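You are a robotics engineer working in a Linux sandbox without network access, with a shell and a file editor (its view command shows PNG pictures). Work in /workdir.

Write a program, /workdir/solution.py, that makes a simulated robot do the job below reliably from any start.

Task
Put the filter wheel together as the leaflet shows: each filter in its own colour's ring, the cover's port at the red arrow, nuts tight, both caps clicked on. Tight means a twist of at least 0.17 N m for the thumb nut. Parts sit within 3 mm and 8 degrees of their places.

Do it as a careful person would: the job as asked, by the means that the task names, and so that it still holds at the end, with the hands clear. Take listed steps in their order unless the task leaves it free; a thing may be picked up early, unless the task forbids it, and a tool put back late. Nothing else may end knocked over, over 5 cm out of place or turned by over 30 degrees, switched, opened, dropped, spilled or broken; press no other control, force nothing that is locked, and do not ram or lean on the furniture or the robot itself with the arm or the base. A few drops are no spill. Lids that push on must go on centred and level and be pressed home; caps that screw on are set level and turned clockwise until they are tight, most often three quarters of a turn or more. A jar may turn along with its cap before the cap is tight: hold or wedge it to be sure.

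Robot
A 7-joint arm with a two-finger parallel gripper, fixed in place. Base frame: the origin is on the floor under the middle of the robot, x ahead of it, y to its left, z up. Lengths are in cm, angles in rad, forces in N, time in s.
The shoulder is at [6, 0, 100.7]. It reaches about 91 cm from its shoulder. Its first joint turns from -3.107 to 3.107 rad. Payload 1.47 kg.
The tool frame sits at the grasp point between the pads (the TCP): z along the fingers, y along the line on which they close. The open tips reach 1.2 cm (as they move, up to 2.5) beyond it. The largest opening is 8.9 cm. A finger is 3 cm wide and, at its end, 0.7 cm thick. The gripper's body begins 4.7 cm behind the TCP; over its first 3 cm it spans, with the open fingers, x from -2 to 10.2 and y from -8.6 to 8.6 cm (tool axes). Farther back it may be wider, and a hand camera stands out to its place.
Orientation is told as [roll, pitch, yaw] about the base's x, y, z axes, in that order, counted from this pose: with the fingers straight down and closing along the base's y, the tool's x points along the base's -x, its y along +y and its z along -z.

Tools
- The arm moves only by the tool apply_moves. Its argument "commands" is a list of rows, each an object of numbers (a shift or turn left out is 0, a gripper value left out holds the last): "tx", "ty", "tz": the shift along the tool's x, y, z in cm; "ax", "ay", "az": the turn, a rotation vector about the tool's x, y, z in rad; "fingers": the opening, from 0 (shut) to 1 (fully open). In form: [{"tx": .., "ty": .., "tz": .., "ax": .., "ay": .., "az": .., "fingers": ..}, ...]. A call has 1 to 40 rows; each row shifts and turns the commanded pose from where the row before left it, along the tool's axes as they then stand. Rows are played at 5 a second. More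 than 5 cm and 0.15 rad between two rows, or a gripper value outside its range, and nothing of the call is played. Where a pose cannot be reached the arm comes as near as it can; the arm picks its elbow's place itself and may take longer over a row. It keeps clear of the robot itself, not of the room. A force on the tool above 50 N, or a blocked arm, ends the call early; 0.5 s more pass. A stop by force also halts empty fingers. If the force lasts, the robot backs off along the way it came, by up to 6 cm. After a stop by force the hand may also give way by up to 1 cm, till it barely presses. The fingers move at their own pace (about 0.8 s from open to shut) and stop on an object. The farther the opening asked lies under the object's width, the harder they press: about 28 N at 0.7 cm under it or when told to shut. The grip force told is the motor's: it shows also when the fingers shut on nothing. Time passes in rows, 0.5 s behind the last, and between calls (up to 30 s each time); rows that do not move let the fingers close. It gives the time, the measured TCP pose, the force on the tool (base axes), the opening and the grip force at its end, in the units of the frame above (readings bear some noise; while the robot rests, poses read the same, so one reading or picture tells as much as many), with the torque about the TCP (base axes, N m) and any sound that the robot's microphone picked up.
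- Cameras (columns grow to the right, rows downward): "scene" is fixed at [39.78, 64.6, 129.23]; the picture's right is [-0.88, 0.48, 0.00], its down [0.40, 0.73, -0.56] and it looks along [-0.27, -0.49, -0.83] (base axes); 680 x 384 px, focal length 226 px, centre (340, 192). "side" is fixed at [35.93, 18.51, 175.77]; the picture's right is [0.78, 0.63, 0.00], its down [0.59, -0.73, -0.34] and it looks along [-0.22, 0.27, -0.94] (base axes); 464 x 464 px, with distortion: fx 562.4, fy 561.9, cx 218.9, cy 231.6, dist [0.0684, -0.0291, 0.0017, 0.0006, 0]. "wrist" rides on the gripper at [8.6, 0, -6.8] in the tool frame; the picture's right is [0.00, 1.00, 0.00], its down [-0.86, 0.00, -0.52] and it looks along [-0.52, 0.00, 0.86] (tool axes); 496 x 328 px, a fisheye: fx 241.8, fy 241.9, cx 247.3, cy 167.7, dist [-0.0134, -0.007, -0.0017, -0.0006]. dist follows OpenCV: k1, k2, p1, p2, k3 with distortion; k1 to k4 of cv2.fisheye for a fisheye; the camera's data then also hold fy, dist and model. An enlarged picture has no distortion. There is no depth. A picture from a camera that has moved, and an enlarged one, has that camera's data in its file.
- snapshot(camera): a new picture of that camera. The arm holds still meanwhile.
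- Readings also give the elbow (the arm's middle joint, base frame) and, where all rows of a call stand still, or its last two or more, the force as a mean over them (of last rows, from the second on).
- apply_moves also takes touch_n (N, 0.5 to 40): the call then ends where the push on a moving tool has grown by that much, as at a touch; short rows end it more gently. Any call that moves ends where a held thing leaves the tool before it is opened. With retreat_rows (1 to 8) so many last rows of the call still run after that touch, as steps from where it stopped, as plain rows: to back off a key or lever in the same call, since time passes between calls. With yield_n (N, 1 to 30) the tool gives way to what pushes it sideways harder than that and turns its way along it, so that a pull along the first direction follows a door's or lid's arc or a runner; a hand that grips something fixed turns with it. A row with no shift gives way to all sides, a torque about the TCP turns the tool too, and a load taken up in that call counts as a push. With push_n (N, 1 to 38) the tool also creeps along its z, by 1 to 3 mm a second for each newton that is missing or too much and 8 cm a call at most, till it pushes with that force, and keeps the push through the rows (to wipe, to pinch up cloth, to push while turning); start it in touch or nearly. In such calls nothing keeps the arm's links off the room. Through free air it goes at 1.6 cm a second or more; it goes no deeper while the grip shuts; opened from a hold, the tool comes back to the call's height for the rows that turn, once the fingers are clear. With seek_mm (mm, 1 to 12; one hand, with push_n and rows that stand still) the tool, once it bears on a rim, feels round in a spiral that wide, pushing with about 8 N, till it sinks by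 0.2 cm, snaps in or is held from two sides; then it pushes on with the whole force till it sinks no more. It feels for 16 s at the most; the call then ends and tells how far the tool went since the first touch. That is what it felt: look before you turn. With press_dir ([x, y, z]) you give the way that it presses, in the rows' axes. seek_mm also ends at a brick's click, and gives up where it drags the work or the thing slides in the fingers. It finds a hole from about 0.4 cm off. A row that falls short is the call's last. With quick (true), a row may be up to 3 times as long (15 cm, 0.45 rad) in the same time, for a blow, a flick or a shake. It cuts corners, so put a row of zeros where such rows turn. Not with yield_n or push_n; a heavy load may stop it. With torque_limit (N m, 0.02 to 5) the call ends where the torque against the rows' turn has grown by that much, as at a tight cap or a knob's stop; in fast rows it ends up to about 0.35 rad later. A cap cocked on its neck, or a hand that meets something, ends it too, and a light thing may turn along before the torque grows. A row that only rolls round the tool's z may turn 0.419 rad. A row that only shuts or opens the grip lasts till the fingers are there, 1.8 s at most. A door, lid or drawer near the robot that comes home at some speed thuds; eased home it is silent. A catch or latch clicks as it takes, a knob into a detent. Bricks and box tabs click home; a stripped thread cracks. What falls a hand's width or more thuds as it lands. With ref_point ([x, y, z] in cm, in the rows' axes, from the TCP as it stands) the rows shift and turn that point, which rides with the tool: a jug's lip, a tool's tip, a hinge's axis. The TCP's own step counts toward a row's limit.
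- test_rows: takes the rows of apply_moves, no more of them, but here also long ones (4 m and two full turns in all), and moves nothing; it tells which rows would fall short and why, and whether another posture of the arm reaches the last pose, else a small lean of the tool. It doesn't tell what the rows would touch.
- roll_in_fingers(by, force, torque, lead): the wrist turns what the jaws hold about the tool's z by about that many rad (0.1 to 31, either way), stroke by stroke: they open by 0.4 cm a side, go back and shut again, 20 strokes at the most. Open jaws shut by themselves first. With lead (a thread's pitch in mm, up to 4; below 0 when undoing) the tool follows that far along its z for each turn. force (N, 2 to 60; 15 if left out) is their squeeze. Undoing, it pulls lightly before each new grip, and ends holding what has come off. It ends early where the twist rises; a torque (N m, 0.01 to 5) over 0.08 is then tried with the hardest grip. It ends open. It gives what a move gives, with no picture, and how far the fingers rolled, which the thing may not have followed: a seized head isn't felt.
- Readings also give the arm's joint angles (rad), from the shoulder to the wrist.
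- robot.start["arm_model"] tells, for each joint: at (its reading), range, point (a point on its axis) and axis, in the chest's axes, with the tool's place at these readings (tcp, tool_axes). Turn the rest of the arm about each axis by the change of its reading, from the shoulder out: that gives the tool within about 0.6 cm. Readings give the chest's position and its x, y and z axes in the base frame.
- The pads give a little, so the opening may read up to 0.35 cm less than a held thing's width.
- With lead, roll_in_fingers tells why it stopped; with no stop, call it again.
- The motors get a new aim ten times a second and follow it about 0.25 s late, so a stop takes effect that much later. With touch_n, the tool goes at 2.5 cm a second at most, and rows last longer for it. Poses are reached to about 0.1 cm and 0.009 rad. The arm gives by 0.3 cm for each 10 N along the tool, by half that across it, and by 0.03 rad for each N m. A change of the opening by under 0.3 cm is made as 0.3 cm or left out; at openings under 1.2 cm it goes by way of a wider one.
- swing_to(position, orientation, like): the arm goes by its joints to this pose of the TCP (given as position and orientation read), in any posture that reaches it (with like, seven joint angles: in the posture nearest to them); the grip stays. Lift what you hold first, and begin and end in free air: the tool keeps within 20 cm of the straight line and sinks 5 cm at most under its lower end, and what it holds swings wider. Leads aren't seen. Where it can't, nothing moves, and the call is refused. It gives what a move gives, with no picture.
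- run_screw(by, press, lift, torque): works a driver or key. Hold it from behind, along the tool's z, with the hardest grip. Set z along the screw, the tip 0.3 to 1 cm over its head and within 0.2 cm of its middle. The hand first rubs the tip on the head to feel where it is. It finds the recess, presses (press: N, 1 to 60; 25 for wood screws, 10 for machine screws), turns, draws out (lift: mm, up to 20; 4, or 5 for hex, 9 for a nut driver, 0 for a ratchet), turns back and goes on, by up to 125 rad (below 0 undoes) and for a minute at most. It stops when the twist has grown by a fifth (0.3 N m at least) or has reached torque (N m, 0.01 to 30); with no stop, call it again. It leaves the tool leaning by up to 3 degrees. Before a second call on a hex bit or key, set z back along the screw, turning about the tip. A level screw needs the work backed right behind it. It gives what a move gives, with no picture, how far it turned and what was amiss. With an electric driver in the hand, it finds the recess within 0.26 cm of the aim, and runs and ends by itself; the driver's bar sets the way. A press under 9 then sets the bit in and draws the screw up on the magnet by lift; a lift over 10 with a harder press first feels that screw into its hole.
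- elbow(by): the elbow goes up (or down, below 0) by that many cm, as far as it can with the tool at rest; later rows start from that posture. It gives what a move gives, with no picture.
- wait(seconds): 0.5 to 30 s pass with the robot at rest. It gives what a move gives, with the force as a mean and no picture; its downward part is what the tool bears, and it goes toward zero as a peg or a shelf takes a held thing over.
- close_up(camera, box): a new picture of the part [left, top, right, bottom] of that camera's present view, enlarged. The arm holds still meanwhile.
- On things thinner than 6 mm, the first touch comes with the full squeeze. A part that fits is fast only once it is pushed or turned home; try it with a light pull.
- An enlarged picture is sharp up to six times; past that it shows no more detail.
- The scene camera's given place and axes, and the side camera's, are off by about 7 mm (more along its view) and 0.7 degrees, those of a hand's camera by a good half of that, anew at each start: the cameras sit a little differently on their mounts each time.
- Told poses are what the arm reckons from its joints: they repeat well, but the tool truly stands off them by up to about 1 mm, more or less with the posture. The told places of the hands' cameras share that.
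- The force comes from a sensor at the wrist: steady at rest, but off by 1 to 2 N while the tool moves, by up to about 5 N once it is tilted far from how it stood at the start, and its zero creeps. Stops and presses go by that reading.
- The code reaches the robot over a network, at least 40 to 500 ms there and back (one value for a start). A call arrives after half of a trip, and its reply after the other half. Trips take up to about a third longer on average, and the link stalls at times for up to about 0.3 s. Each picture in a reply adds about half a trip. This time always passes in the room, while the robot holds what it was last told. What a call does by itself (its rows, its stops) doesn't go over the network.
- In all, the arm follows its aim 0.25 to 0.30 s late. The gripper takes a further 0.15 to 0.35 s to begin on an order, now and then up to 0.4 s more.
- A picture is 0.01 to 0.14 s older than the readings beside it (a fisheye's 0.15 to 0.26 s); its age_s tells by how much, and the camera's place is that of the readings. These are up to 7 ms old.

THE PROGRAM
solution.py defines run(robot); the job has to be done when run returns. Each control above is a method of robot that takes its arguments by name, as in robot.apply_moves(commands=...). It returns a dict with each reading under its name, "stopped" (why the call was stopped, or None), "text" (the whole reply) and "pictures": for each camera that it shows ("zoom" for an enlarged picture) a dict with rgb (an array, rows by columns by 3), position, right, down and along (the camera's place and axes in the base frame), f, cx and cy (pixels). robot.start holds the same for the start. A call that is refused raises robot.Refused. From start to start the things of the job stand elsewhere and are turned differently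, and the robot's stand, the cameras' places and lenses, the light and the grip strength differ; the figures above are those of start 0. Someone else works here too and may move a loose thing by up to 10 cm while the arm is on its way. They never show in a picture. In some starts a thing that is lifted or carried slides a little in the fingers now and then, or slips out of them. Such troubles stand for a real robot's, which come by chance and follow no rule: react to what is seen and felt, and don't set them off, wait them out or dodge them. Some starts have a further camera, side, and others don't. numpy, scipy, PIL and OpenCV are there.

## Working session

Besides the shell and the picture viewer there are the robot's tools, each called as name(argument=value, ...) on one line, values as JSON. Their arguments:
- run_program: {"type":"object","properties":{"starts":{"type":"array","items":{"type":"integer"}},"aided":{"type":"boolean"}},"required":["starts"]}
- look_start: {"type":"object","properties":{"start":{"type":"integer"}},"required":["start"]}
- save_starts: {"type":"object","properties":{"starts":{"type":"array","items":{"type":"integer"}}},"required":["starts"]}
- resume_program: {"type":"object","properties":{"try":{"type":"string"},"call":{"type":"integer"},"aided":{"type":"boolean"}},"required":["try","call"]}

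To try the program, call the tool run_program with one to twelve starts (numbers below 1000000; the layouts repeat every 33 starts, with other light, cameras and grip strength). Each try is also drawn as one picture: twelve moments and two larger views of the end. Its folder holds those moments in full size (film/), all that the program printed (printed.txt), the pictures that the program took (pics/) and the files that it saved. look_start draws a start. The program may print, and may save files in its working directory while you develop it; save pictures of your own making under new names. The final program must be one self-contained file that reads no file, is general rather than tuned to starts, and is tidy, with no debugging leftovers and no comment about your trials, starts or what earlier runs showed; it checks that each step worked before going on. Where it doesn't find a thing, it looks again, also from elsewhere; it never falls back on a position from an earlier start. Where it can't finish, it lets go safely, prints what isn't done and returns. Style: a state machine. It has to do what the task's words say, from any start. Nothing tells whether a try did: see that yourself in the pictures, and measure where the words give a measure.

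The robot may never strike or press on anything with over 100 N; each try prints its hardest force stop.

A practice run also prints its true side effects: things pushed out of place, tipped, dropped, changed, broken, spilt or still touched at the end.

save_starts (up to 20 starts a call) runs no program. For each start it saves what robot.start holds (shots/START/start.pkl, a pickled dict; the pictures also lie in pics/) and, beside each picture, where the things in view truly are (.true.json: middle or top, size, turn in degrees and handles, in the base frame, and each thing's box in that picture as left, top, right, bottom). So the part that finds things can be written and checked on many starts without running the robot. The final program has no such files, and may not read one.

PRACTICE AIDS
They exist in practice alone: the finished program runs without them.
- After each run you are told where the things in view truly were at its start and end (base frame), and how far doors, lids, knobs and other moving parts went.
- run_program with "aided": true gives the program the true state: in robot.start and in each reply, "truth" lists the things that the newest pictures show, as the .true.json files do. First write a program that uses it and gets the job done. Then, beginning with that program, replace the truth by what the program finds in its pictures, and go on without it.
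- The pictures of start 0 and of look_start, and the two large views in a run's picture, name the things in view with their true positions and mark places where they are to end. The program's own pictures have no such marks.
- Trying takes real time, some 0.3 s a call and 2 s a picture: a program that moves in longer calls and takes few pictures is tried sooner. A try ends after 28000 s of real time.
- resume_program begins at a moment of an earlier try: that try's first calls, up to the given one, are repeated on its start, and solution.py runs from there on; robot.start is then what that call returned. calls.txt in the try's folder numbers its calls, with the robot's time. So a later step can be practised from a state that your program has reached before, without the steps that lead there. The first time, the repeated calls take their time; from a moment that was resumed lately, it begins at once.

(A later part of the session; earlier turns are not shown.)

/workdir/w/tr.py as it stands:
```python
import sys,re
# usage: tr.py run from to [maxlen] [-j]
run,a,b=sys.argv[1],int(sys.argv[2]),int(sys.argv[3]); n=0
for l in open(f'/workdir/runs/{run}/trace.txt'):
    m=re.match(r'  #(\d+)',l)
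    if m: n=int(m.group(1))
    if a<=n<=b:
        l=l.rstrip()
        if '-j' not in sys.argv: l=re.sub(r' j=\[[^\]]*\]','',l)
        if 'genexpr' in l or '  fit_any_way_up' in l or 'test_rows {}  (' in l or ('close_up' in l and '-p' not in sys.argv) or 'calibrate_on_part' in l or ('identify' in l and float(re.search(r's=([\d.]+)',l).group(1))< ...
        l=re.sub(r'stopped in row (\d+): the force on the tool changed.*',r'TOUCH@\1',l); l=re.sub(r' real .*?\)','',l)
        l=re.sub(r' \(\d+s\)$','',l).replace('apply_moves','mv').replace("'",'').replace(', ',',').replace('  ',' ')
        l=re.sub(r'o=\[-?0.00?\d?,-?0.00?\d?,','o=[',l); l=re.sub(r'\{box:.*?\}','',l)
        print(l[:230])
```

run_program(starts=[3,9,11,15,18,19,20,21,22,23,24,25], aided=true)

```text
start 3: the program ran to its end; ended at 870 s after 298 calls; force stops 0; side effects: none; picture: runs/031_start3/film.png
truly, at the start (base frame, cm): filter wheel base middle [17.9, 58.7, 78.6], turned 85.0 degrees; filter disc middle [-6.1, 37.8, 75.0], turned -21.0 degrees; camera filter middle [42.2, 50.7, 74.7], turned 22.0 degrees; camera filter middle [26.7, 42.5, 74.7], turned 146.0 degrees; camera filter middle [54.0, 38.5, 74.7], turned -60.0 degrees; camera filter middle [50.7, 54.9, 74.7], turned -147.0 degrees; camera filter middle [24.6, 34.0, 74.7], turned -48.0 degrees; camera filter middle [31.3, 48.1, 74.7], turned -15.0 degrees; wheel cover middle [-3.5, 62.4, 77.1], turned 5.0 degrees; shaft cap middle [29.7, 53.9, 74.6], turned 80.0 degrees; thumb nut middle [42.0, 41.7, 74.7], turned -175.0 degrees; thumb nut middle [37.0, 43.6, 74.7], turned 100.0 degrees; dust cap middle [38.6, 62.9, 74.6], turned 174.0 degrees; leaflet middle [25.4, 83.7, 87.3], turned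 -5.0 degrees
truly, at the end (base frame, cm): filter wheel base middle [17.9, 58.7, 78.6], turned 85.0 degrees; filter disc middle [-6.1, 37.8, 75.0], turned -21.0 degrees; camera filter middle [42.2, 50.7, 74.7], turned 22.0 degrees; camera filter middle [26.7, 42.5, 74.7], turned 146.0 degrees; camera filter middle [54.0, 38.5, 74.7], turned -60.0 degrees; camera filter middle [50.7, 54.9, 74.7], turned -147.0 degrees; camera filter middle [24.6, 34.0, 74.7], turned -48.0 degrees; camera filter middle [31.3, 48.1, 74.7], turned -15.0 degrees; wheel cover middle [-3.5, 62.4, 77.1], turned 5.0 degrees; shaft cap middle [32.7, 36.5, 74.6], turned 105.0 degrees; thumb nut middle [42.0, 41.7, 74.7], turned -175.0 degrees; thumb nut middle [37.0, 43.6, 74.7], turned 100.0 degrees; dust cap middle [34.6, 52.7, 74.6], turned -154.0 degrees; leaflet middle [25.4, 83.7, 87.3], turned -5.0 degrees
shaft cap: the part is not where it was
The filter wheel is put together.

start 9: the program ran to its end; ended at 825 s after 287 calls; force stops 0; side effects: none; picture: runs/031_start9/film.png
truly, at the start (base frame, cm): filter wheel base middle [8.1, 58.1, 78.6], turned -84.0 degrees; filter disc middle [-15.2, 38.6, 75.0], turned -58.0 degrees; camera filter middle [19.7, 35.5, 74.7], turned -4.0 degrees; camera filter middle [21.8, 40.8, 74.7], turned 46.0 degrees; camera filter middle [42.9, 34.5, 74.7], turned 97.0 degrees; camera filter middle [38.1, 39.2, 74.7], turned 6.0 degrees; camera filter middle [30.2, 38.8, 74.7], turned 72.0 degrees; camera filter middle [21.1, 46.3, 74.7], turned 171.0 degrees; wheel cover middle [-17.9, 57.6, 77.1], turned 2.0 degrees; shaft cap middle [28.7, 52.2, 74.6], turned 4.0 degrees; thumb nut middle [15.6, 41.3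, 74.7], turned 56.0 degrees; thumb nut middle [31.0, 57.4, 74.7], turned 120.0 degrees; dust cap middle [22.4, 61.4, 74.6], turned 74.0 degrees; leaflet middle [6.5, 84.6, 87.3], turned 3.0 degrees
truly, at the end (base frame, cm): filter wheel base middle [8.1, 58.1, 78.6], turned -84.0 degrees; filter disc middle [8.1, 58.1, 79.4], turned -82.0 degrees; camera filter middle [19.7, 35.5, 74.7], turned -4.0 degrees; camera filter middle [21.8, 40.8, 74.7], turned 46.0 degrees; camera filter middle [42.9, 34.5, 74.7], turned 97.0 degrees; camera filter middle [12.6, 58.7, 79.3], turned -126.0 degrees; camera filter middle [9.8, 62.3, 79.3], turned 125.0 degrees; camera filter middle [5.3, 61.7, 79.3], turned 173.0 degrees; wheel cover middle [-17.9, 57.6, 77.1], turned 2.0 degrees; shaft cap middle [28.7, 52.2, 74.6], turned 4.0 degrees; thumb nut middle [15.6, 41.3, 74.7], turned 56.0 degrees; thumb nut middle [31.0, 57.4, 74.7], turned 120.0 degrees; dust cap middle [22.4, 61.4, 74.6], turned 74.0 degrees; leaflet middle [6.5, 84.6, 87.3], turned 3.0 degrees
filter 1: the part has slipped out of the fingers
filter 2: the part has slipped out of the fingers
filter 3: the part has slipped out of the fingers
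The filter wheel is put together.

start 11: the program ran to its end; ended at 864 s after 311 calls; force stops 0; side effects: none; picture: runs/031_start11/film.png
truly, at the start (base frame, cm): filter wheel base middle [25.4, 49.5, 78.6], turned 2.0 degrees; filter disc middle [-1.5, 36.8, 75.0], turned -179.0 degrees; camera filter middle [47.6, 48.2, 74.7], turned -36.0 degrees; camera filter middle [31.9, 37.0, 74.7], turned -74.0 degrees; camera filter middle [50.2, 27.1, 74.7], turned -22.0 degrees; camera filter middle [56.0, 45.4, 74.7], turned 95.0 degrees; camera filter middle [49.5, 34.8, 74.7], turned -78.0 degrees; camera filter middle [29.0, 31.2, 74.7], turned 101.0 degrees; wheel cover middle [-1.8, 53.8, 77.1], turned 8.0 degrees; shaft cap middle [38.6, 53.4, 74.6], turned -96.0 degrees; thumb nut middle [41.3, 58.4, 74.7], turned 0.0 degrees; thumb nut middle [55.1, 52.4, 74.7], turned 142.0 degrees; dust cap middle [49.0, 59.8, 74.6], turned -17.0 degrees; leaflet middle [19.4, 78.0, 87.3], turned -11.0 degrees
truly, at the end (base frame, cm): filter wheel base middle [25.4, 49.6, 78.6], turned 2.0 degrees; filter disc middle [25.4, 49.5, 79.4], turned 2.0 degrees; camera filter middle [25.6, 45.1, 79.3], turned -35.0 degrees; camera filter middle [31.9, 37.0, 74.7], turned -74.0 degrees; camera filter middle [50.2, 27.1, 74.7], turned -22.0 degrees; camera filter middle [25.3, 54.1, 79.3], turned 96.0 degrees; camera filter middle [21.4, 51.6, 79.3], turned -73.0 degrees; camera filter middle [21.6, 47.2, 79.3], turned 97.0 degrees; wheel cover middle [-1.8, 53.8, 77.1], turned 8.0 degrees; shaft cap middle [25.4, 49.6, 81.0], turned -92.0 degrees; thumb nut middle [41.3, 58.4, 74.7], turned 0.0 degrees; thumb nut middle [55.1, 52.4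, 74.7], turned 142.0 degrees; dust cap middle [49.0, 59.8, 74.6], turned -17.0 degrees; leaflet middle [19.4, 78.0, 87.3], turned -11.0 degrees
filter 1: the part is not where it was
filter 2: the part has slipped out of the fingers
filter 3: the part has slipped out of the fingers
filter 4: the part has slipped out of the fingers
The filter wheel is put together.

start 15: the program ran to its end; ended at 1016 s after 326 calls; force stops 0; side effects: none; picture: runs/031_start15/film.png
truly, at the start (base frame, cm): filter wheel base middle [15.2, 51.4, 78.6], turned -68.0 degrees; filter disc middle [-6.0, 36.1, 75.0], turned -176.0 degrees; camera filter middle [45.4, 46.3, 74.7], turned -173.0 degrees; camera filter middle [16.3, 33.9, 74.7], turned -93.0 degrees; camera filter middle [38.5, 38.3, 74.7], turned 14.0 degrees; camera filter middle [54.9, 47.4, 74.7], turned -66.0 degrees; camera filter middle [44.3, 33.6, 74.7], turned -99.0 degrees; camera filter middle [32.2, 55.3, 74.7], turned 7.0 degrees; wheel cover middle [-12.0, 56.2, 77.1], turned 16.0 degrees; shaft cap middle [29.7, 48.5, 74.6], turned 13.0 degrees; thumb nut middle [33.2, 37.2, 74.7], turned 25.0 degrees; thumb nut middle [35.7, 50.5, 74.7], turned 98.0 degrees; dust cap middle [42.4, 60.5, 74.6], turned 98.0 degrees
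truly, at the end (base frame, cm): filter wheel base middle [15.2, 51.4, 78.6], turned -68.0 degrees; filter disc middle [15.2, 51.4, 79.4], turned -69.0 degrees; camera filter middle [45.4, 46.3, 74.7], turned -173.0 degrees; camera filter middle [16.3, 33.9, 74.7], turned -93.0 degrees; camera filter middle [38.5, 38.3, 74.7], turned 14.0 degrees; camera filter middle [54.9, 47.4, 74.7], turned -66.0 degrees; camera filter middle [44.3, 33.6, 74.7], turned -99.0 degrees; camera filter middle [32.2, 55.3, 74.7], turned 7.0 degrees; wheel cover middle [15.2, 51.5, 81.1], turned -69.0 degrees; shaft cap middle [29.7, 48.5, 74.6], turned 13.0 degrees; thumb nut middle [12.0, 59.3, 83.1], turned 94.0 degrees; thumb nut middle [35.7, 50.5, 74.7], turned 98.0 degrees; dust cap middle [11.0, 49.8, 83.8], turned -143.0 degrees; leaflet middle [23.1, 78.1, 87.3], turned -7.0 degrees
thumb nut 2: the part has slipped out of the fingers
dust cap: the part has slipped out of the fingers
The filter wheel is put together.

start 18: the program ran to its end; ended at 875 s after 302 calls; force stops 0; side effects: none; picture: runs/031_start18/film.png
truly, at the start (base frame, cm): filter wheel base middle [24.0, 45.5, 78.6], turned 0.0 degrees; filter disc middle [4.1, 35.7, 75.0], turned -93.0 degrees; camera filter middle [44.8, 43.7, 74.7], turned -90.0 degrees; camera filter middle [31.8, 31.7, 74.7], turned -65.0 degrees; camera filter middle [55.4, 32.7, 74.7], turned 42.0 degrees; camera filter middle [53.5, 55.3, 74.7], turned -135.0 degrees; camera filter middle [43.9, 37.3, 74.7], turned -10.0 degrees; camera filter middle [41.9, 52.3, 74.7], turned 15.0 degrees; wheel cover middle [-7.8, 56.6, 77.1], turned 97.0 degrees; shaft cap middle [38.7, 45.9, 74.6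], turned -48.0 degrees; thumb nut middle [44.6, 58.9, 74.7], turned -123.0 degrees; thumb nut middle [47.6, 54.1, 74.7], turned -170.0 degrees; dust cap middle [38.2, 59.8, 74.6], turned 38.0 degrees
truly, at the end (base frame, cm): filter wheel base middle [24.4, 44.9, 78.6], turned -3.0 degrees; filter disc middle [24.4, 45.0, 79.4], turned -3.0 degrees; camera filter middle [44.8, 43.7, 74.7], turned -90.0 degrees; camera filter middle [31.8, 31.7, 74.7], turned -65.0 degrees; camera filter middle [55.4, 32.7, 74.7], turned 42.0 degrees; camera filter middle [53.5, 55.3, 74.7], turned -135.0 degrees; camera filter middle [43.9, 37.3, 74.7], turned -10.0 degrees; camera filter middle [41.6, 52.7, 74.7], turned 14.0 degrees; wheel cover middle [24.4, 45.0, 81.1], turned -3.0 degrees; shaft cap middle [39.5, 45.5, 74.6], turned -48.0 degrees; thumb nut middle [44.6, 58.9, 74.7], turned -123.0 degrees; thumb nut middle [32.9, 44.5, 83.1], turned -153.0 degrees; dust cap middle [24.1, 40.5, 83.8], turned 35.0 degrees; leaflet middle [24.6, 78.7, 87.3], turned 2.0 degrees
thumb nut 1: the part has slipped out of the fingers
thumb nut 1: the part has slipped out of the fingers
dust cap: the seat is not where it was
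The filter wheel is put together.

start 19: the program crashed; ended at 1418 s after 439 calls; force stops 0; side effects: none; picture: runs/031_start19/film.png
truly, at the start (base frame, cm): filter wheel base middle [16.2, 46.7, 78.6], turned -103.0 degrees; filter disc middle [-4.0, 35.0, 75.0], turned -69.0 degrees; camera filter middle [40.0, 42.8, 74.7], turned -123.0 degrees; camera filter middle [36.8, 37.1, 74.7], turned -69.0 degrees; camera filter middle [48.7, 38.7, 74.7], turned -93.0 degrees; camera filter middle [48.0, 51.8, 74.7], turned -70.0 degrees; camera filter middle [36.1, 31.6, 74.7], turned -99.0 degrees; camera filter middle [31.1, 41.6, 74.7], turned -9.0 degrees; wheel cover middle [-6.7, 58.1, 77.1], turned 6.0 degrees; shaft cap middle [31.4, 48.5, 74.6], turned -10.0 degrees; thumb nut middle [30.8, 57.1, 74.7], turned -15.0 degrees; thumb nut middle [55.9, 41.8, 74.7], turned 143.0 degrees; dust cap middle [40.7, 50.6, 74.6], turned 118.0 degrees
truly, at the end (base frame, cm): filter wheel base middle [16.2, 46.7, 78.6], turned -103.0 degrees; filter disc middle [16.2, 46.7, 79.4], turned -102.0 degrees; camera filter middle [40.0, 42.8, 74.7], turned -123.0 degrees; camera filter middle [36.8, 37.1, 74.7], turned -69.0 degrees; camera filter middle [48.7, 38.7, 74.7], turned -93.0 degrees; camera filter middle [20.6, 45.7, 79.3], turned -70.0 degrees; camera filter middle [19.2, 50.1, 79.3], turned 155.0 degrees; camera filter middle [21.4, 48.1, 80.3], turned -6.0 degrees; wheel cover middle [-6.7, 58.1, 77.1], turned 6.0 degrees; shaft cap middle [16.2, 46.7, 81.0], turned -15.0 degrees; thumb nut middle [30.8, 57.1, 74.7], turned -15.0 degrees; thumb nut middle [55.9, 41.8, 74.7], turned 143.0 degrees; dust cap middle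 [40.7, 50.7, 74.6], turned 118.0 degrees; leaflet middle [3.1, 80.3, 87.3], turned -2.0 degrees
shaft cap: the part has slipped out of the fingers
filter 1: the part has slipped out of the fingers
filter 2: the part has slipped out of the fingers
filter 3: the part has slipped out of the fingers
Traceback (most recent call last):
  File "solution.py", line 2193, in run
    job.run()
    ~~~~~~~^^
  File "solution.py", line 1463, in run
    self.state = getattr(self, self.state.name.lower())()
                 ~~~~~~~~~~~~~~~~~~~~~~~~~~~~~~~~~~~~~~^^
  File "solution.py", line 2170, in g
    try: return f(job,*a,**k)
                ~^^^^^^^^^^^^
  File "solution.py", line 2043, in search
    if not self.scout.seek(part):
           ~~~~~~~~~~~~~~~^^^^^^
  File "solution.py", line 1386, in seek
    self.take_stock([view])
    ~~~~~~~~~~~~~~~^^^^^^^^
  File "solution.py", line 1344, in take_stock
    self.find_stray(views[-1], part)
    ~~~~~~~~~~~~~~~^^^^^^^^^^^^^^^^^
  File "solution.py", line 1294, in find_stray
    self.examine(part.kind, middle)
    ~~~~~~~~~~~~^^^^^^^^^^^^^^^^^^^
  File "solution.py", line 1308, in examine
    self.hover(middle, 0.0, (yaw, yaw / 2, 0.0))
    ~~~~~~~~~~^^^^^^^^^^^^^^^^^^^^^^^^^^^^^^^^^^
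  File "solution.py", line 1175, in hover
    return self.travel(goal)
           ~~~~~~~~~~~^^^^^^
  File "solution.py", line 1158, in travel
    self.arm.go(*self.route(goal, load), opening=opening)
    ~~~~~~~~~~~^^^^^^^^^^^^^^^^^^^^^^^^^^^^^^^^^^^^^^^^^^
  File "solution.py", line 931, in go
    if not self.move(*targets, still=3, **options):
           ~~~~~~~~~^^^^^^^^^^^^^^^^^^^^^^^^^^^^^^
  File "solution.py", line 924, in move
    if not self.note(self.robot.apply_moves(commands=rows, **options), poses[first:first + 41]):
                     ~~~~~~~~~~~~~~~~~~~~~~^^^^^^^^^^^^^^^^^^^^^^^^^^
  File "solution.py", line 2109, in call
    if t-_T0>globals().get('CAP',1e9): raise RuntimeError('dev cap')
                                       ^^^^^^^^^^^^^^^^^^^^^^^^^^^^^
RuntimeError: dev cap

start 20: the program ran to its end; ended at 1026 s after 334 calls; force stops 0; side effects: none; picture: runs/031_start20/film.png
truly, at the start (base frame, cm): filter wheel base middle [13.8, 52.2, 78.6], turned -2.0 degrees; filter disc middle [-7.7, 41.0, 75.0], turned 83.0 degrees; camera filter middle [37.5, 59.7, 74.7], turned 39.0 degrees; camera filter middle [16.6, 35.1, 74.7], turned 81.0 degrees; camera filter middle [45.6, 45.8, 74.7], turned -12.0 degrees; camera filter middle [50.8, 47.3, 74.7], turned -110.0 degrees; camera filter middle [21.8, 33.6, 74.7], turned -41.0 degrees; camera filter middle [29.5, 46.8, 74.7], turned 100.0 degrees; wheel cover middle [-12.8, 59.8, 77.1], turned 9.0 degrees; shaft cap middle [28.5, 54.9, 74.6], turned 34.0 degrees; thumb nut middle [34.8, 43.9, 74.7], turned 7.0 degrees; thumb nut middle [35.4, 65.5, 74.7], turned 80.0 degrees; dust cap middle [22.8, 65.6, 74.6], turned 40.0 degrees
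truly, at the end (base frame, cm): filter wheel base middle [13.8, 52.2, 78.6], turned -2.0 degrees; filter disc middle [13.9, 52.2, 79.4], turned -1.0 degrees; camera filter middle [13.8, 47.7, 79.3], turned 32.0 degrees; camera filter middle [17.7, 49.8, 79.3], turned 38.0 degrees; camera filter middle [17.8, 54.4, 79.3], turned -14.0 degrees; camera filter middle [50.8, 47.3, 74.7], turned -110.0 degrees; camera filter middle [21.8, 33.6, 74.7], turned -41.0 degrees; camera filter middle [10.0, 50.1, 79.3], turned 40.0 degrees; wheel cover middle [-12.8, 59.8, 77.1], turned 9.0 degrees; shaft cap middle [28.5, 54.9, 74.6], turned 34.0 degrees; thumb nut middle [34.8, 43.9, 74.7], turned 7.0 degrees; thumb nut middle [35.4, 65.5, 74.7], turned 80.0 degrees; dust cap middle [22.8, 65.6, 74.6], turned 40.0 degrees; leaflet middle [2.4, 85.0, 87.3], turned -1.0 degrees
filter 3: the part has slipped out of the fingers
filter 4: the part has slipped out of the fingers
filter 5: the part has slipped out of the fingers
filter 6: the part has slipped out of the fingers
The filter wheel is put together.

start 21: the program ran to its end; ended at 1078 s after 338 calls; force stops 0; side effects: none; picture: runs/031_start21/film.png
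truly, at the start (base frame, cm): filter wheel base middle [14.6, 48.8, 78.6], turned -126.0 degrees; filter disc middle [-13.1, 32.3, 75.0], turned -141.0 degrees; camera filter middle [37.7, 46.8, 74.7], turned -21.0 degrees; camera filter middle [21.3, 29.8, 74.7], turned 72.0 degrees; camera filter middle [46.6, 33.7, 74.7], turned 27.0 degrees; camera filter middle [53.8, 49.2, 74.7], turned -57.0 degrees; camera filter middle [41.6, 28.4, 74.7], turned 116.0 degrees; camera filter middle [32.7, 44.4, 74.7], turned 3.0 degrees; wheel cover middle [-11.4, 50.7, 77.1], turned -1.0 degrees; shaft cap middle [32.0, 50.0, 74.6], turned 2.0 degrees; thumb nut middle [31.7, 55.3, 74.7], turned -18.0 degrees; thumb nut middle [47.3, 51.7, 74.7], turned -47.0 degrees; dust cap middle [31.5, 67.4, 74.6], turned -175.0 degrees
truly, at the end (base frame, cm): filter wheel base middle [14.6, 48.7, 78.6], turned -126.0 degrees; filter disc middle [14.6, 48.8, 79.4], turned -126.0 degrees; camera filter middle [37.7, 46.8, 74.7], turned -21.0 degrees; camera filter middle [21.3, 29.8, 74.7], turned 72.0 degrees; camera filter middle [46.6, 33.7, 74.7], turned 27.0 degrees; camera filter middle [53.8, 49.2, 74.7], turned -57.0 degrees; camera filter middle [41.6, 28.4, 74.7], turned 116.0 degrees; camera filter middle [32.7, 44.4, 74.7], turned 3.0 degrees; wheel cover middle [14.5, 48.7, 81.1], turned -126.0 degrees; shaft cap middle [32.0, 50.0, 74.6], turned 2.0 degrees; thumb nut middle [9.6, 41.9, 83.1], turned -168.0 degrees; thumb nut middle [19.6, 55.6, 83.1], turned 13.0 degrees; dust cap middle [10.9, 51.4, 83.8], turned -169.0 degrees; leaflet middle [0.9, 75.0, 87.3], turned 4.0 degrees
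disc onto the shaft: the arm did not get there: out of reach
thumb nut 1: the part has slipped out of the fingers
thumb nut 2: the part has slipped out of the fingers
dust cap: the part has slipped out of the fingers
dust cap: the part has slipped out of the fingers
The filter wheel is put together.

start 22: the program ran to its end; ended at 1113 s after 380 calls; force stops 0; side effects: none; picture: runs/031_start22/film.png
truly, at the start (base frame, cm): filter wheel base middle [26.5, 45.5, 78.6], turned -84.0 degrees; filter disc middle [2.2, 41.4, 75.0], turned 70.0 degrees; camera filter middle [45.1, 54.7, 74.7], turned 141.0 degrees; camera filter middle [45.6, 45.6, 74.7], turned -13.0 degrees; camera filter middle [62.8, 35.9, 74.7], turned -85.0 degrees; camera filter middle [52.9, 57.3, 74.7], turned -45.0 degrees; camera filter middle [42.7, 40.1, 74.7], turned 111.0 degrees; camera filter middle [38.9, 54.0, 74.7], turned -11.0 degrees; wheel cover middle [1.6, 61.4, 77.1], turned -176.0 degrees; shaft cap middle [43.6, 60.2, 74.6], turned 133.0 degrees; thumb nut middle [32.5, 61.3, 74.7], turned 21.0 degrees; thumb nut middle [51.3, 50.2, 74.7], turned -130.0 degrees; dust cap middle [40.0, 66.8, 74.6], turned 107.0 degrees
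truly, at the end (base frame, cm): filter wheel base middle [26.5, 45.5, 78.6], turned -84.0 degrees; filter disc middle [26.5, 45.5, 79.4], turned -84.0 degrees; camera filter middle [45.1, 54.7, 74.7], turned 141.0 degrees; camera filter middle [45.6, 45.6, 74.7], turned -13.0 degrees; camera filter middle [62.8, 35.9, 74.7], turned -85.0 degrees; camera filter middle [31.0, 46.0, 79.3], turned -57.0 degrees; camera filter middle [28.3, 49.7, 79.3], turned -172.0 degrees; camera filter middle [23.8, 49.2, 79.3], turned -73.0 degrees; wheel cover middle [1.6, 61.4, 77.1], turned -176.0 degrees; shaft cap middle [26.5, 45.5, 81.0], turned 135.0 degrees; thumb nut middle [32.5, 61.3, 74.7], turned 21.0 degrees; thumb nut middle [51.3, 50.2, 74.7], turned -130.0 degrees; dust cap middle [40.0, 66.8, 74.6], turned 107.0 degrees; leaflet middle [21.3, 83.5, 87.3], turned -7.0 degrees
filter 1: the part has slipped out of the fingers
filter 1: the part has slipped out of the fingers
filter 2: the part has slipped out of the fingers
filter 3: the part has slipped out of the fingers
The filter wheel is put together.

start 23: the program crashed; ended at 1412 s after 395 calls; force stops 0; side effects: none; picture: runs/031_start23/film.png
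truly, at the start (base frame, cm): filter wheel base middle [12.2, 50.3, 78.6], turned -176.0 degrees; filter disc middle [-11.6, 50.8, 75.0], turned -176.0 degrees; camera filter middle [41.3, 53.9, 74.7], turned 75.0 degrees; camera filter middle [28.9, 49.0, 74.7], turned -147.0 degrees; camera filter middle [45.7, 48.9, 74.7], turned -16.0 degrees; camera filter middle [48.1, 54.6, 74.7], turned -43.0 degrees; camera filter middle [35.8, 45.5, 74.7], turned -176.0 degrees; camera filter middle [33.8, 55.6, 74.7], turned 135.0 degrees; wheel cover middle [-5.5, 70.4, 77.1], turned -11.0 degrees; shaft cap middle [28.1, 68.6, 74.6], turned -138.0 degrees; thumb nut middle [38.2, 66.3, 74.7], turned 18.0 degrees; thumb nut middle [36.8, 77.4, 74.7], turned 155.0 degrees; dust cap middle [19.2, 71.1, 74.6], turned -159.0 degrees
truly, at the end (base frame, cm): filter wheel base middle [12.2, 50.3, 78.6], turned -176.0 degrees; filter disc middle [12.2, 50.3, 79.4], turned -176.0 degrees; camera filter middle [11.9, 54.9, 79.3], turned 85.0 degrees; camera filter middle [13.8, 52.4, 79.8], turned -109.0 degrees; camera filter middle [45.7, 48.9, 74.7], turned -16.0 degrees; camera filter middle [48.1, 54.6, 74.7], turned -43.0 degrees; camera filter middle [35.8, 45.5, 74.7], turned -176.0 degrees; camera filter middle [33.8, 55.6, 74.7], turned 135.0 degrees; wheel cover middle [-5.5, 70.4, 77.1], turned -11.0 degrees; shaft cap middle [12.2, 50.3, 81.0], turned -134.0 degrees; thumb nut middle [38.2, 66.3, 74.7], turned 18.0 degrees; thumb nut middle [36.8, 77.4, 74.7], turned 155.0 degrees; dust cap middle [19.2, 71.1, 74.6], turned -159.0 degrees; leaflet middle [16.9, 92.6, 87.3], turned -4.0 degrees
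shaft cap: the part has slipped out of the fingers
filter 4: the part has slipped out of the fingers
filter 5: the part has slipped out of the fingers
Traceback (most recent call last):
  File "solution.py", line 2193, in run
    job.run()
    ~~~~~~~^^
  File "solution.py", line 1463, in run
    self.state = getattr(self, self.state.name.lower())()
                 ~~~~~~~~~~~~~~~~~~~~~~~~~~~~~~~~~~~~~~^^
  File "solution.py", line 2170, in g
    try: return f(job,*a,**k)
                ~^^^^^^^^^^^^
  File "solution.py", line 2043, in search
    if not self.scout.seek(part):
           ~~~~~~~~~~~~~~~^^^^^^
  File "solution.py", line 1386, in seek
    self.take_stock([view])
    ~~~~~~~~~~~~~~~^^^^^^^^
  File "solution.py", line 1344, in take_stock
    self.find_stray(views[-1], part)
    ~~~~~~~~~~~~~~~^^^^^^^^^^^^^^^^^
  File "solution.py", line 1294, in find_stray
    self.examine(part.kind, middle)
    ~~~~~~~~~~~~^^^^^^^^^^^^^^^^^^^
  File "solution.py", line 1308, in examine
    self.hover(middle, 0.0, (yaw, yaw / 2, 0.0))
    ~~~~~~~~~~^^^^^^^^^^^^^^^^^^^^^^^^^^^^^^^^^^
  File "solution.py", line 1175, in hover
    return self.travel(goal)
           ~~~~~~~~~~~^^^^^^
  File "solution.py", line 1158, in travel
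    self.arm.go(*self.route(goal, load), opening=opening)
    ~~~~~~~~~~~^^^^^^^^^^^^^^^^^^^^^^^^^^^^^^^^^^^^^^^^^^
  File "solution.py", line 931, in go
    if not self.move(*targets, still=3, **options):
           ~~~~~~~~~^^^^^^^^^^^^^^^^^^^^^^^^^^^^^^
  File "solution.py", line 924, in move
    if not self.note(self.robot.apply_moves(commands=rows, **options), poses[first:first + 41]):
                     ~~~~~~~~~~~~~~~~~~~~~~^^^^^^^^^^^^^^^^^^^^^^^^^^
  File "solution.py", line 2109, in call
    if t-_T0>globals().get('CAP',1e9): raise RuntimeError('dev cap')
                                       ^^^^^^^^^^^^^^^^^^^^^^^^^^^^^
RuntimeError: dev cap

start 24: the program ran to its end; ended at 501 s after 198 calls; force stops 0; side effects: none; picture: runs/031_start24/film.png
truly, at the start (base frame, cm): filter wheel base middle [28.4, 35.2, 78.6], turned 88.0 degrees; filter disc middle [5.9, 35.5, 75.0], turned 178.0 degrees; camera filter middle [48.0, 45.0, 74.7], turned -97.0 degrees; camera filter middle [43.1, 31.6, 74.7], turned 70.0 degrees; camera filter middle [55.3, 30.2, 74.7], turned 71.0 degrees; camera filter middle [55.7, 41.0, 74.7], turned 50.0 degrees; camera filter middle [47.5, 50.5, 74.7], turned -20.0 degrees; camera filter middle [41.6, 46.7, 74.7], turned 69.0 degrees; wheel cover middle [5.4, 59.3, 77.1], turned 177.0 degrees; shaft cap middle [21.8, 60.7, 74.6], turned -55.0 degrees; thumb nut middle [35.0, 54.9, 74.7], turned 125.0 degrees; thumb nut middle [55.1, 59.4, 74.7], turned 180.0 degrees; dust cap middle [33.0, 61.1, 74.6], turned -144.0 degrees
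truly, at the end (base frame, cm): filter wheel base middle [28.4, 35.2, 78.6], turned 88.0 degrees; filter disc middle [28.4, 35.1, 79.4], turned 87.0 degrees; camera filter middle [48.0, 45.0, 74.7], turned -97.0 degrees; camera filter middle [43.1, 31.6, 74.7], turned 70.0 degrees; camera filter middle [55.3, 30.2, 74.7], turned 71.0 degrees; camera filter middle [55.7, 41.0, 74.7], turned 50.0 degrees; camera filter middle [47.5, 50.5, 74.7], turned -20.0 degrees; camera filter middle [41.6, 46.7, 74.7], turned 69.0 degrees; wheel cover middle [28.5, 35.1, 81.1], turned 88.0 degrees; shaft cap middle [21.8, 60.7, 74.6], turned -55.0 degrees; thumb nut middle [35.0, 54.9, 74.7], turned 125.0 degrees; thumb nut middle [55.1, 59.4, 74.7], turned 180.0 degrees; dust cap middle [33.0, 34.9, 83.8], turned -149.0 degrees
dust cap: the part has slipped out of the fingers
dust cap: the part has slipped out of the fingers
dust cap: the part has slipped out of the fingers
The filter wheel is put together.

start 25: the program ran to its end; ended at 472 s after 210 calls; force stops 0; side effects: none; picture: runs/031_start25/film.png
truly, at the start (base frame, cm): filter wheel base middle [8.0, 46.8, 78.6], turned 3.0 degrees; filter disc middle [-14.1, 36.8, 75.0], turned -94.0 degrees; camera filter middle [31.1, 43.9, 74.7], turned 110.0 degrees; camera filter middle [16.4, 34.8, 74.7], turned -23.0 degrees; camera filter middle [38.6, 34.9, 74.7], turned -157.0 degrees; camera filter middle [37.4, 53.3, 74.7], turned 162.0 degrees; camera filter middle [27.7, 36.8, 74.7], turned -168.0 degrees; camera filter middle [18.1, 59.1, 74.7], turned -178.0 degrees; wheel cover middle [-17.0, 57.2, 77.1], turned -149.0 degrees; shaft cap middle [24.7, 54.2, 74.6],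 turned 16.0 degrees; thumb nut middle [28.6, 61.9, 74.7], turned 46.0 degrees; thumb nut middle [36.5, 66.2, 74.7], turned -81.0 degrees; dust cap middle [11.5, 66.0, 74.6], turned -10.0 degrees
truly, at the end (base frame, cm): filter wheel base middle [8.0, 46.8, 78.6], turned 3.0 degrees; filter disc middle [8.0, 46.8, 79.4], turned 4.0 degrees; camera filter middle [31.1, 43.9, 74.7], turned 110.0 degrees; camera filter middle [16.4, 34.8, 74.7], turned -23.0 degrees; camera filter middle [38.6, 34.9, 74.7], turned -157.0 degrees; camera filter middle [7.7, 51.4, 79.3], turned 174.0 degrees; camera filter middle [15.2, 44.8, 79.3], turned -140.0 degrees; camera filter middle [18.1, 59.1, 74.7], turned -178.0 degrees; wheel cover middle [-17.0, 57.2, 77.1], turned -149.0 degrees; shaft cap middle [24.7, 54.2, 74.6], turned 16.0 degrees; thumb nut middle [28.6, 61.9, 74.7], turned 46.0 degrees; thumb nut middle [36.5, 66.2, 74.7], turned -81.0 degrees; dust cap middle [11.5, 66.0, 74.6], turned -10.0 degrees; leaflet middle [6.3, 82.5, 87.3], turned -5.0 degrees
filter 1: the part has slipped out of the fingers
filter 2: the part has slipped out of the fingers
filter 2: the arm did not get there: stopped in row 9: the force on the tool changed by as much as was asked; the commanded pose now lies on the row's line, as far along as the tool got
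filter 2: the arm did not get there: stopped in row 17: the force on the tool changed by as much as was asked; the commanded pose now lies on the row's line, as far along as the tool got
filter 2: the arm did not get there: stopped in row 15: the force on the tool changed by as much as was asked; the commanded pose now lies on the row's line, as far along as the tool got
filter 2: the arm did not get there: stopped in row 17: the force on the tool changed by as much as was asked; the commanded pose now lies on the row's line, as far along as the tool got
filter 2: the arm did not get there: stopped in row 9: the force on the tool changed by as much as was asked; the commanded pose now lies on the row's line, as far along as the tool got
filter 2: the arm did not get there: stopped in row 14: the force on the tool changed by as much as was asked; the commanded pose now lies on the row's line, as far along as the tool got
filter 2: the arm did not get there: stopped in row 13: the force on the tool changed by as much as was asked; the commanded pose now lies on the row's line, as far along as the tool got
filter 2: the arm did not get there: stopped in row 8: the force on the tool changed by as much as was asked; the commanded pose now lies on the row's line, as far along as the tool got
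filter 2: the arm did not get there: stopped in row 9: the force on the tool changed by as much as was asked; the commanded pose now lies on the row's line, as far along as the tool got
filter 2: the arm did not get there: stopped in row 15: the force on the tool changed by as much as was asked; the commanded pose now lies on the row's line, as far along as the tool got
filter 2: the arm did not get there: stopped in row 9: the force on the tool changed by as much as was asked; the commanded pose now lies on the row's line, as far along as the tool got
Not done: filter 2, filter 5, filter 6
```

```bash
cd /workdir; for r in 19 23; do n=$(grep -n 'DROP' runs/031_start$r/trace.txt | tail -1 | cut -d: -f1); tail -n +$n runs/031_start$r/trace.txt | grep -E 'any_way|snapshot|==|DROP' | cut -c1-130 | head -22; echo; done; python3 w/tr.py 031_start18 175 302 | cut -c1-190 | grep -v "confirm\|any_way" | head -100
```

```text
** DROP filter 3 frac 0.60 row 11/13
== RECOVER @325 [filter 3] real 2218s (calls 862s)
== APPROACH @327 [filter 3] real 2221s (calls 866s)
== REVIEW @327 [filter 3] real 2221s (calls 866s)
== APPROACH @330 [filter 3] real 2225s (calls 869s)
== SEARCH @330 [filter 3] real 2225s (calls 869s)
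  #333 snapshot {}  (2s)
      any_way[1] filter from [24.52 54.1  78.63] s=0.67 n=138 mid=[24.73 53.38 78.93] tilt=1.22
      any_way[3] filter from [24.73 53.38 78.93] s=0.41 n=390 mid=[24.46 53.94 79.08] tilt=1.24
      any_way[1] filter from [ 8.82 45.13 78.63] s=0.92 n=96 mid=[ 9.5  43.42 78.59] tilt=0.66
      any_way[3] filter from [ 9.5  43.42 78.59] s=0.49 n=355 mid=[ 8.07 45.15 78.45] tilt=1.61
      any_way[1] filter from [16.67 50.28 80.08] s=0.68 n=102 mid=[15.   50.5  79.68] tilt=0.01
      any_way[3] filter from [15.   50.5  79.68] s=0.43 n=388 mid=[14.74 51.81 80.26] tilt=1.10
      any_way[1] filter from [21.59 42.2  78.63] s=0.54 n=99 mid=[19.6  44.96 79.73] tilt=1.32
      any_way[3] filter from [19.6  44.96 79.73] s=0.46 n=315 mid=[20.62 45.36 79.91] tilt=0.29
      any_way[1] filter from [14.41 39.83 81.05] s=0.41 n=143 mid=[17.75 40.97 82.18] tilt=1.57
      any_way[1] filter from [ 2.61 59.43 79.29] s=0.61 n=119 mid=[ 5.76 55.74 80.17] tilt=1.84
      any_way[3] filter from [ 5.76 55.74 80.17] s=0.52 n=362 mid=[ 7.77 53.87 80.2 ] tilt=1.14
  #387 snapshot {}  (1s)
      any_way[1] filter from [19.99 54.84 78.65] s=0.63 n=122 mid=[17.25 52.46 79.71] tilt=1.39
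      any_way[3] filter from [17.25 52.46 79.71] s=0.64 n=271 mid=[19.21 50.34 79.7 ] tilt=0.03
      any_way[1] filter from [10.33 56.39 78.65] s=0.60 n=121 mid=[11.27 55.48 78.16] tilt=2.31

** DROP filter 5 frac 0.75 row 14/16
== RECOVER @228 [filter 5] real 1721s (calls 574s)
== APPROACH @230 [filter 5] real 1724s (calls 576s)
== REVIEW @230 [filter 5] real 1724s (calls 576s)
== APPROACH @233 [filter 5] real 1728s (calls 580s)
== SEARCH @233 [filter 5] real 1728s (calls 580s)
  #236 snapshot {}  (2s)
      any_way[1] filter from [ 8.86 51.45 80.12] s=0.68 n=121 mid=[ 8.06 53.03 80.68] tilt=0.05
      any_way[3] filter from [ 8.06 53.03 80.68] s=0.46 n=360 mid=[ 7.89 53.81 82.67] tilt=1.20
      any_way[1] filter from [ 7.39 51.29 80.12] s=0.74 n=101 mid=[ 8.72 52.28 79.72] tilt=0.01
      any_way[3] filter from [ 8.72 52.28 79.72] s=0.40 n=295 mid=[ 8.11 52.39 79.56] tilt=0.78
      any_way[1] filter from [ 8.12 52.28 80.16] s=0.68 n=102 mid=[ 8.78 52.21 79.72] tilt=0.01
      any_way[3] filter from [ 8.78 52.21 79.72] s=0.38 n=384 mid=[ 8.75 52.36 80.51] tilt=1.13
      any_way[1] filter from [ 9.51 52.92 80.12] s=0.69 n=100 mid=[ 8.79 52.19 79.71] tilt=0.01
      any_way[3] filter from [ 8.79 52.19 79.71] s=0.38 n=389 mid=[ 8.77 52.36 80.51] tilt=1.15
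      any_way[1] filter from [ 6.58 52.59 80.12] s=0.60 n=121 mid=[ 9.7  51.91 81.84] tilt=0.61
      any_way[3] filter from [ 9.7  51.91 81.84] s=0.43 n=327 mid=[ 7.36 51.36 82.64] tilt=0.83
      any_way[1] filter from [ 7.23 54.06 80.12] s=0.74 n=129 mid=[ 9.59 56.3  79.97] tilt=2.05
      any_way[3] filter from [ 9.59 56.3  79.97] s=0.53 n=302 mid=[11.72 55.27 79.95] tilt=0.04
  #300 snapshot {}  (2s)
      any_way[1] filter from [ 9.27 52.   80.12] s=0.71 n=121 mid=[ 7.48 52.26 80.7 ] tilt=0.03
      any_way[3] filter from [ 7.48 52.26 80.7 ] s=0.41 n=398 mid=[ 7.55 53.64 82.41] tilt=1.19

 #175 mv[8] {touch_n: 5.0} t=435.6 p=[-1.3,55.76,76.93] o=[0.173] F=[0.02,0.03,0.14] w=3.6/0.0 
 #176 mv[2] t=437.2 p=[-1.3,55.77,76.94] o=[0.173] F=[0.06,0.05,0.28] w=2.39/24.8 
 #177 mv[4] {touch_n: 7.0} t=438.6 p=[-1.34,55.81,77.9] o=[0.173] F=[0.1,-0.1,-0.3] w=2.39/25.2 
== CARRY @177 [thumb nut 1] hold=[-0.01 0.  2.78] [-0.  0.  0.17]
** DROP thumb nut 1 frac 0.95 row 23/25
 #178 mv[25] t=444.9 p=[32.44,45.42,88.72] o=[0.169] F=[-0.1,0.0,0.0] w=3.01/0.0 
 #179 mv[2] t=446.4 p=[32.43,45.42,88.7] o=[0.169] F=[-0.06,-0.1,0.14] w=0.0/22.6 
!! TROUBLE the part has slipped out of the fingers
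== RECOVER @179 [thumb nut 1]
 #180 mv[2] t=448.1 p=[32.43,45.42,88.7] o=[0.169] F=[-0.05,-0.08,0.13] w=3.41/0.1 
 #181 mv[4] t=449.4 p=[32.44,45.39,89.21] o=[0.169] F=[-0.12,0.1,0.2] w=3.41/0.1 
 #182 mv[4] t=450.9 p=[32.38,45.47,89.17] o=[0.169] F=[-0.04,-0.03,0.14] w=3.41/0.1 
== APPROACH @182 [thumb nut 1]
== REVIEW @182 [thumb nut 1]
 #184 mv[18] t=455.2 p=[23.88,45.65,93.16] o=[-1.749] F=[-0.08,-0.03,0.11] w=3.41/0.1 
== APPROACH @185 [thumb nut 1]
== SEARCH @185 [thumb nut 1]
 #187 mv[7] t=458.7 p=[32.42,45.37,100.18] o=[-1.939] F=[0.31,-0.23,0.39] w=3.41/0.1 
 #188 snapshot {} 
 #191 mv[20] t=472.6 p=[30.51,46.67,89.26] o=[0.173] F=[-0.09,0.01,0.08] w=3.41/0.1 
 #194 mv[19] t=477.2 p=[30.51,46.65,89.26] o=[-1.826] F=[0.19,-0.17,-0.06] w=3.41/0.0 
 #197 mv[19] t=481.9 p=[30.53,46.66,89.25] o=[2.461] F=[0.19,-0.08,0.14] w=3.41/0.0 
== APPROACH @198 [thumb nut 1]
 #200 mv[28] t=517.5 p=[30.52,46.64,89.24] o=[-0.531] F=[0.15,0.03,0.06] w=3.69/0.0 
== GRASP @201 [thumb nut 1]
 #202 mv[11] {touch_n: 5.0} t=520.5 p=[30.58,46.7,86.04] o=[-0.531] F=[0.0,0.03,0.11] w=3.69/0.0 
 #204 mv[8] {touch_n: 5.0} t=523.8 p=[30.57,46.71,85.33] o=[-0.531] F=[0.08,0.02,0.15] w=3.69/0.0 
 #205 mv[2] t=525.2 p=[30.57,46.71,85.34] o=[-0.531] F=[0.07,-0.03,0.24] w=2.36/24.8 
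 #206 mv[4] {touch_n: 7.0} t=526.6 p=[30.61,46.7,86.37] o=[-0.531] F=[0.0,-0.2,-0.3] w=2.36/24.4 
== CARRY @206 [thumb nut 1] hold=[ 0.01 -0.  2.79] [ 0.  0.  -0.53]
 #207 mv[10] t=529.5 p=[32.47,45.73,88.68] o=[0.164] F=[0.07,0.04,-0.41] w=2.36/24.6 
== ALIGN @207 [thumb nut 1] hold=[ 0.01 -0.  2.79] [ 0.  0.  -0.53]
   measure_hold NUT s=0.99 n=98 p=[32.47 45.74 85.86] yaw=39.8 tilt=0.001
   measure_seat COVER s=0.90 n=49 p=[24.03 45.68 78.08] yaw=-0.4 tilt=0.000
 #209 mv[7] {touch_n: 5.0} t=531.8 p=[32.48,45.76,87.44] o=[0.164] F=[0.06,0.08,-0.39] w=2.36/24.5 
   measure_hold NUT s=0.97 n=98 p=[32.48 45.77 84.62] yaw=39.8 tilt=0.001
   measure_seat COVER s=0.92 n=38 p=[24.01 45.69 78.11] yaw=-0.4 tilt=0.000
 #211 mv[6] {touch_n: 5.0} t=533.9 p=[32.44,45.76,86.52] o=[0.164] F=[0.05,0.07,-0.39] w=2.36/24.3 
== INSERT @211 [thumb nut 1] hold=[0.  0.01 2.82] [ 0.  0.  -0.53]
 #212 mv[7] {touch_n: 5.0} t=535.7 p=[32.47,45.7,86.14] o=[0.164] F=[0.2,-0.4,0.1] w=2.36/24.6 [TOUCH@6
== START_NUT @212 [thumb nut 1] hold=[0.  0.01 2.82] [ 0.  0.  -0.53]
 #213 mv[14] t=539.1 p=[32.46,45.69,86.04] o=[-1.218] F=[0.11,-0.12,-0.19] w=2.36/25.0 
 #214 mv[14] t=542.5 p=[32.5,45.74,86.09] o=[-2.609] F=[1.52,-0.93,-0.5] w=2.36/24.5 
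 #215 mv[14] t=545.9 p=[32.48,45.7,86.11] o=[2.28] F=[1.46,-2.12,-0.41] w=2.36/24.0 
 #216 mv[1] t=546.7 p=[32.48,45.7,86.11] o=[2.283] F=[1.0,-0.7,-0.4] w=2.36/23.7 
 #217 mv[13] {touch_n: 4.0} t=549.9 p=[32.49,45.67,87.14] o=[2.285] F=[-0.2,0.1,-0.4] w=2.36/24.1 
 #218 mv[7] {touch_n: 7.0} t=552.0 p=[32.5,45.68,88.67] o=[2.285] F=[-0.2,0.2,-0.4] w=2.36/23.9 
 #219 mv[4] t=553.4 p=[32.49,45.68,88.65] o=[2.285] F=[-0.15,0.15,-0.52] w=2.36/24.0 
== ALIGN @219 [thumb nut 1] hold=[0.  0.01 2.82] [ 0.  0.  -0.53]
   measure_hold NUT s=0.98 n=98 p=[32.47 45.69 85.86] yaw=161.2 tilt=0.001
   measure_seat COVER s=1.00 n=48 p=[23.99 45.77 78.1 ] yaw=-0.3 tilt=0.000
 #221 mv[36] {touch_n: 5.0} t=561.4 p=[32.49,45.66,87.45] o=[0.166] F=[-0.03,0.02,-0.6] w=2.36/23.9 
   measure_hold NUT s=0.96 n=98 p=[32.51 45.67 84.65] yaw=39.9 tilt=0.003
   measure_seat COVER s=0.82 n=39 p=[24.01 45.76 78.11] yaw=-0.3 tilt=0.000
 #223 mv[6] {touch_n: 5.0} t=563.5 p=[32.48,45.69,86.52] o=[0.166] F=[0.07,0.11,-0.4] w=2.36/23.7 
 #224 mv[4] {touch_n: 5.0} t=564.9 p=[32.43,45.78,86.5] o=[0.166] F=[-0.05,0.14,-0.5] w=2.36/24.1 
== INSERT @224 [thumb nut 1] hold=[-0.01 0.01 2.8 ] [-0.  0.01 -0.53]
 #225 mv[7] {touch_n: 5.0} t=566.6 p=[32.5,45.75,85.97] o=[0.166] F=[0.9,1.2,-0.5] w=2.33/24.1 [TOUCH@5
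 #226 mv[5] {push_n: 8,seek_mm: 3} t=580.4 p=[32.72,44.84,85.75] o=[0.003,-0.022,0.136] F=[0.02,-0.63,6.97] w=2.33/24.0 [the tool went since the first touch: [0.24,-0.89,-0.21]]
== START_NUT @226 [thumb nut 1] hold=[-0.01 0.01 2.8 ] [-0.  0.01 -0.53]
 #227 mv[14] t=583.8 p=[32.77,44.93,85.71] o=[0.0,-0.021,-1.251] F=[-5.13,0.8,9.76] w=2.33/23.7 
 #228 mv[14] t=587.2 p=[32.82,44.91,85.66] o=[0.0,-0.024,-2.639] F=[-3.43,3.66,6.65] w=2.33/23.7 
 #229 mv[14] t=590.6 p=[32.83,44.82,85.61] o=[0.005,-0.026,2.251] F=[-3.37,2.42,7.07] w=2.33/23.9 
 #230 mv[1] t=591.4 p=[32.83,44.82,85.61] o=[0.005,-0.026,2.251] F=[-3.4,2.0,7.1] w=2.33/23.6 
 #231 mv[13] {touch_n: 8.0} t=594.3 p=[32.85,44.56,85.61] o=[0.007,-0.023,2.248] F=[-0.4,2.3,-0.6] w=2.33/23.8 [TOUCH@11
 #232 mv[2] t=595.7 p=[32.97,44.52,85.6] o=[0.009,-0.014,2.239] F=[-0.49,0.55,-0.08] w=3.13/0.1 
== TIGHTEN @232 [thumb nut 1]
 #233 mv[6] t=597.5 p=[32.96,44.48,85.58] o=[0.011,0.002,2.525] F=[0.09,0.2,0.07] w=3.13/0.0 
 #234 mv[4] t=598.9 p=[32.93,44.5,85.64] o=[2.537] F=[-0.05,0.06,-0.05] w=3.13/0.0 
   find_on_seat NUT s=0.97 n=125 p=[32.79 44.57 83.05] yaw=0.0 tilt=0.011
 #236 mv[5] t=601.0 p=[32.8,44.57,85.76] o=[2.537] F=[-0.03,0.0,0.02] w=3.13/0.0 
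 #237 roll_in_fingers[0] {by: 31.0,force: 15,torque: 0.25,lead: 1.0} t=667.6 p=[32.79,44.53,85.35] o=[0.787] F=[-0.11,0.15,0.01] w=3.69/0.0 [fingers rolled: 17.453,strokes: 7]
 #238 mv[15] t=671.2 p=[32.8,44.52,85.4] o=[2.337] F=[-0.02,0.11,0.09] w=3.69/0.0 
 #239 elbow[0] {by: 15.0} t=672.4 p=[32.78,44.51,85.36] o=[2.337] F=[0.2,0.0,0.1] w=3.69/0.1 [out of reach,approached as far as the arm can: row 1]
   find_on_seat NUT s=0.98 n=124 p=[32.82 44.59 82.74] yaw=0.0 tilt=0.002
 #241 mv[5] t=674.4 p=[32.82,44.65,85.46] o=[2.337] F=[0.07,-0.05,0.05] w=3.69/0.0 
 #242 roll_in_fingers[0] {by: 22.577271669744448,force: 15,torque: 0.25,lead: 1.0} t=737.7 p=[32.86,44.61,85.22] o=[1.276] F=[0.03,0.1,-0.04] w=3.63/0.0 [fingers rolled: 16.755,strokes: 6]
 #243 mv[13] t=740.9 p=[32.94,44.62,85.21] o=[2.646] F=[-0.07,0.11,0.03] w=3.63/0.0 
   find_on_seat NUT s=0.97 n=125 p=[32.8 44.58 82.51] yaw=0.0 tilt=0.008
 #245 mv[5] t=743.0 p=[32.84,44.55,85.2] o=[2.644] F=[-0.01,0.09,0.08] w=3.63/0.1 
 #246 roll_in_fingers[0] {by: 8.04680989152409,force: 15,torque: 0.25,lead: 1.0} t=756.1 p=[32.81,44.6,85.31] o=[2.281] F=[0.12,-0.22,0.11] w=3.63/0.1 [fingers rolled: 0.297,strokes: 2,stopp
 #247 mv[6] t=757.9 p=[32.81,44.55,85.33] o=[2.69] F=[0.03,0.05,0.08] w=3.63/0.2 
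   find_on_seat NUT s=0.98 n=124 p=[32.81 44.58 82.52] yaw=0.0 tilt=0.013
 #249 mv[5] t=760.0 p=[32.79,44.53,85.23] o=[2.69] F=[0.09,-0.04,0.06] w=3.63/0.1 
 #250 roll_in_fingers[0] {by: 8.524466779627534,force: 15,torque: 0.25,lead: 1.0} t=773.3 p=[32.86,44.52,85.22] o=[2.239] F=[0.01,0.02,0.15] w=3.63/0.0 [fingers rolled: 0.367,strokes: 2,stop
 #251 mv[7] t=775.3 p=[32.81,44.54,85.19] o=[2.695] F=[-0.01,-0.01,0.04] w=3.63/0.1 
   find_on_seat NUT s=0.96 n=124 p=[32.81 44.56 82.49] yaw=0.0 tilt=0.011
== FINISH_STEP @252 [thumb nut 1]
== APPROACH @252 [dust cap]
 #254 mv[25] t=782.4 p=[38.26,59.8,89.2] o=[-0.697] F=[0.06,-0.01,0.1] w=5.42/0.1 
== GRASP @255 [dust cap]
 #256 mv[28] {touch_n: 5.0} t=788.8 p=[38.16,59.86,77.42] o=[-0.697] F=[-0.06,-0.02,-0.05] w=5.42/0.1 
 #258 mv[8] {touch_n: 5.0} t=792.0 p=[38.15,59.86,76.75] o=[-0.697] F=[0.06,0.18,0.11] w=5.42/0.0 
 #259 mv[2] t=793.4 p=[38.15,59.86,76.75] o=[-0.697] F=[0.06,0.15,0.12] w=4.15/23.3 
 #260 mv[4] {touch_n: 7.0} t=794.8 p=[38.16,59.9,77.73] o=[-0.697] F=[-0.3,0.0,0.0] w=4.15/22.9 
== CARRY @260 [dust cap] hold=[-0.02 0.  2.6 ] [ 0. -0. -0.7]
 #261 mv[21] t=800.1 p=[24.01,41.33,89.41] o=[-0.703] F=[-0.14,-0.17,0.01] w=4.15/23.6 
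== ALIGN @261 [dust cap] hold=[-0.02 0.  2.6 ] [ 0. -0. -0.7]
   measure_hold DUST_CAP s=0.86 n=58 p=[24.01 41.31 86.82] yaw=-0.4 tilt=0.004
   measure_seat COVER s=0.24 n=109 p=[23.95 45.85 78.03] yaw=-0.3 tilt=0.000
```

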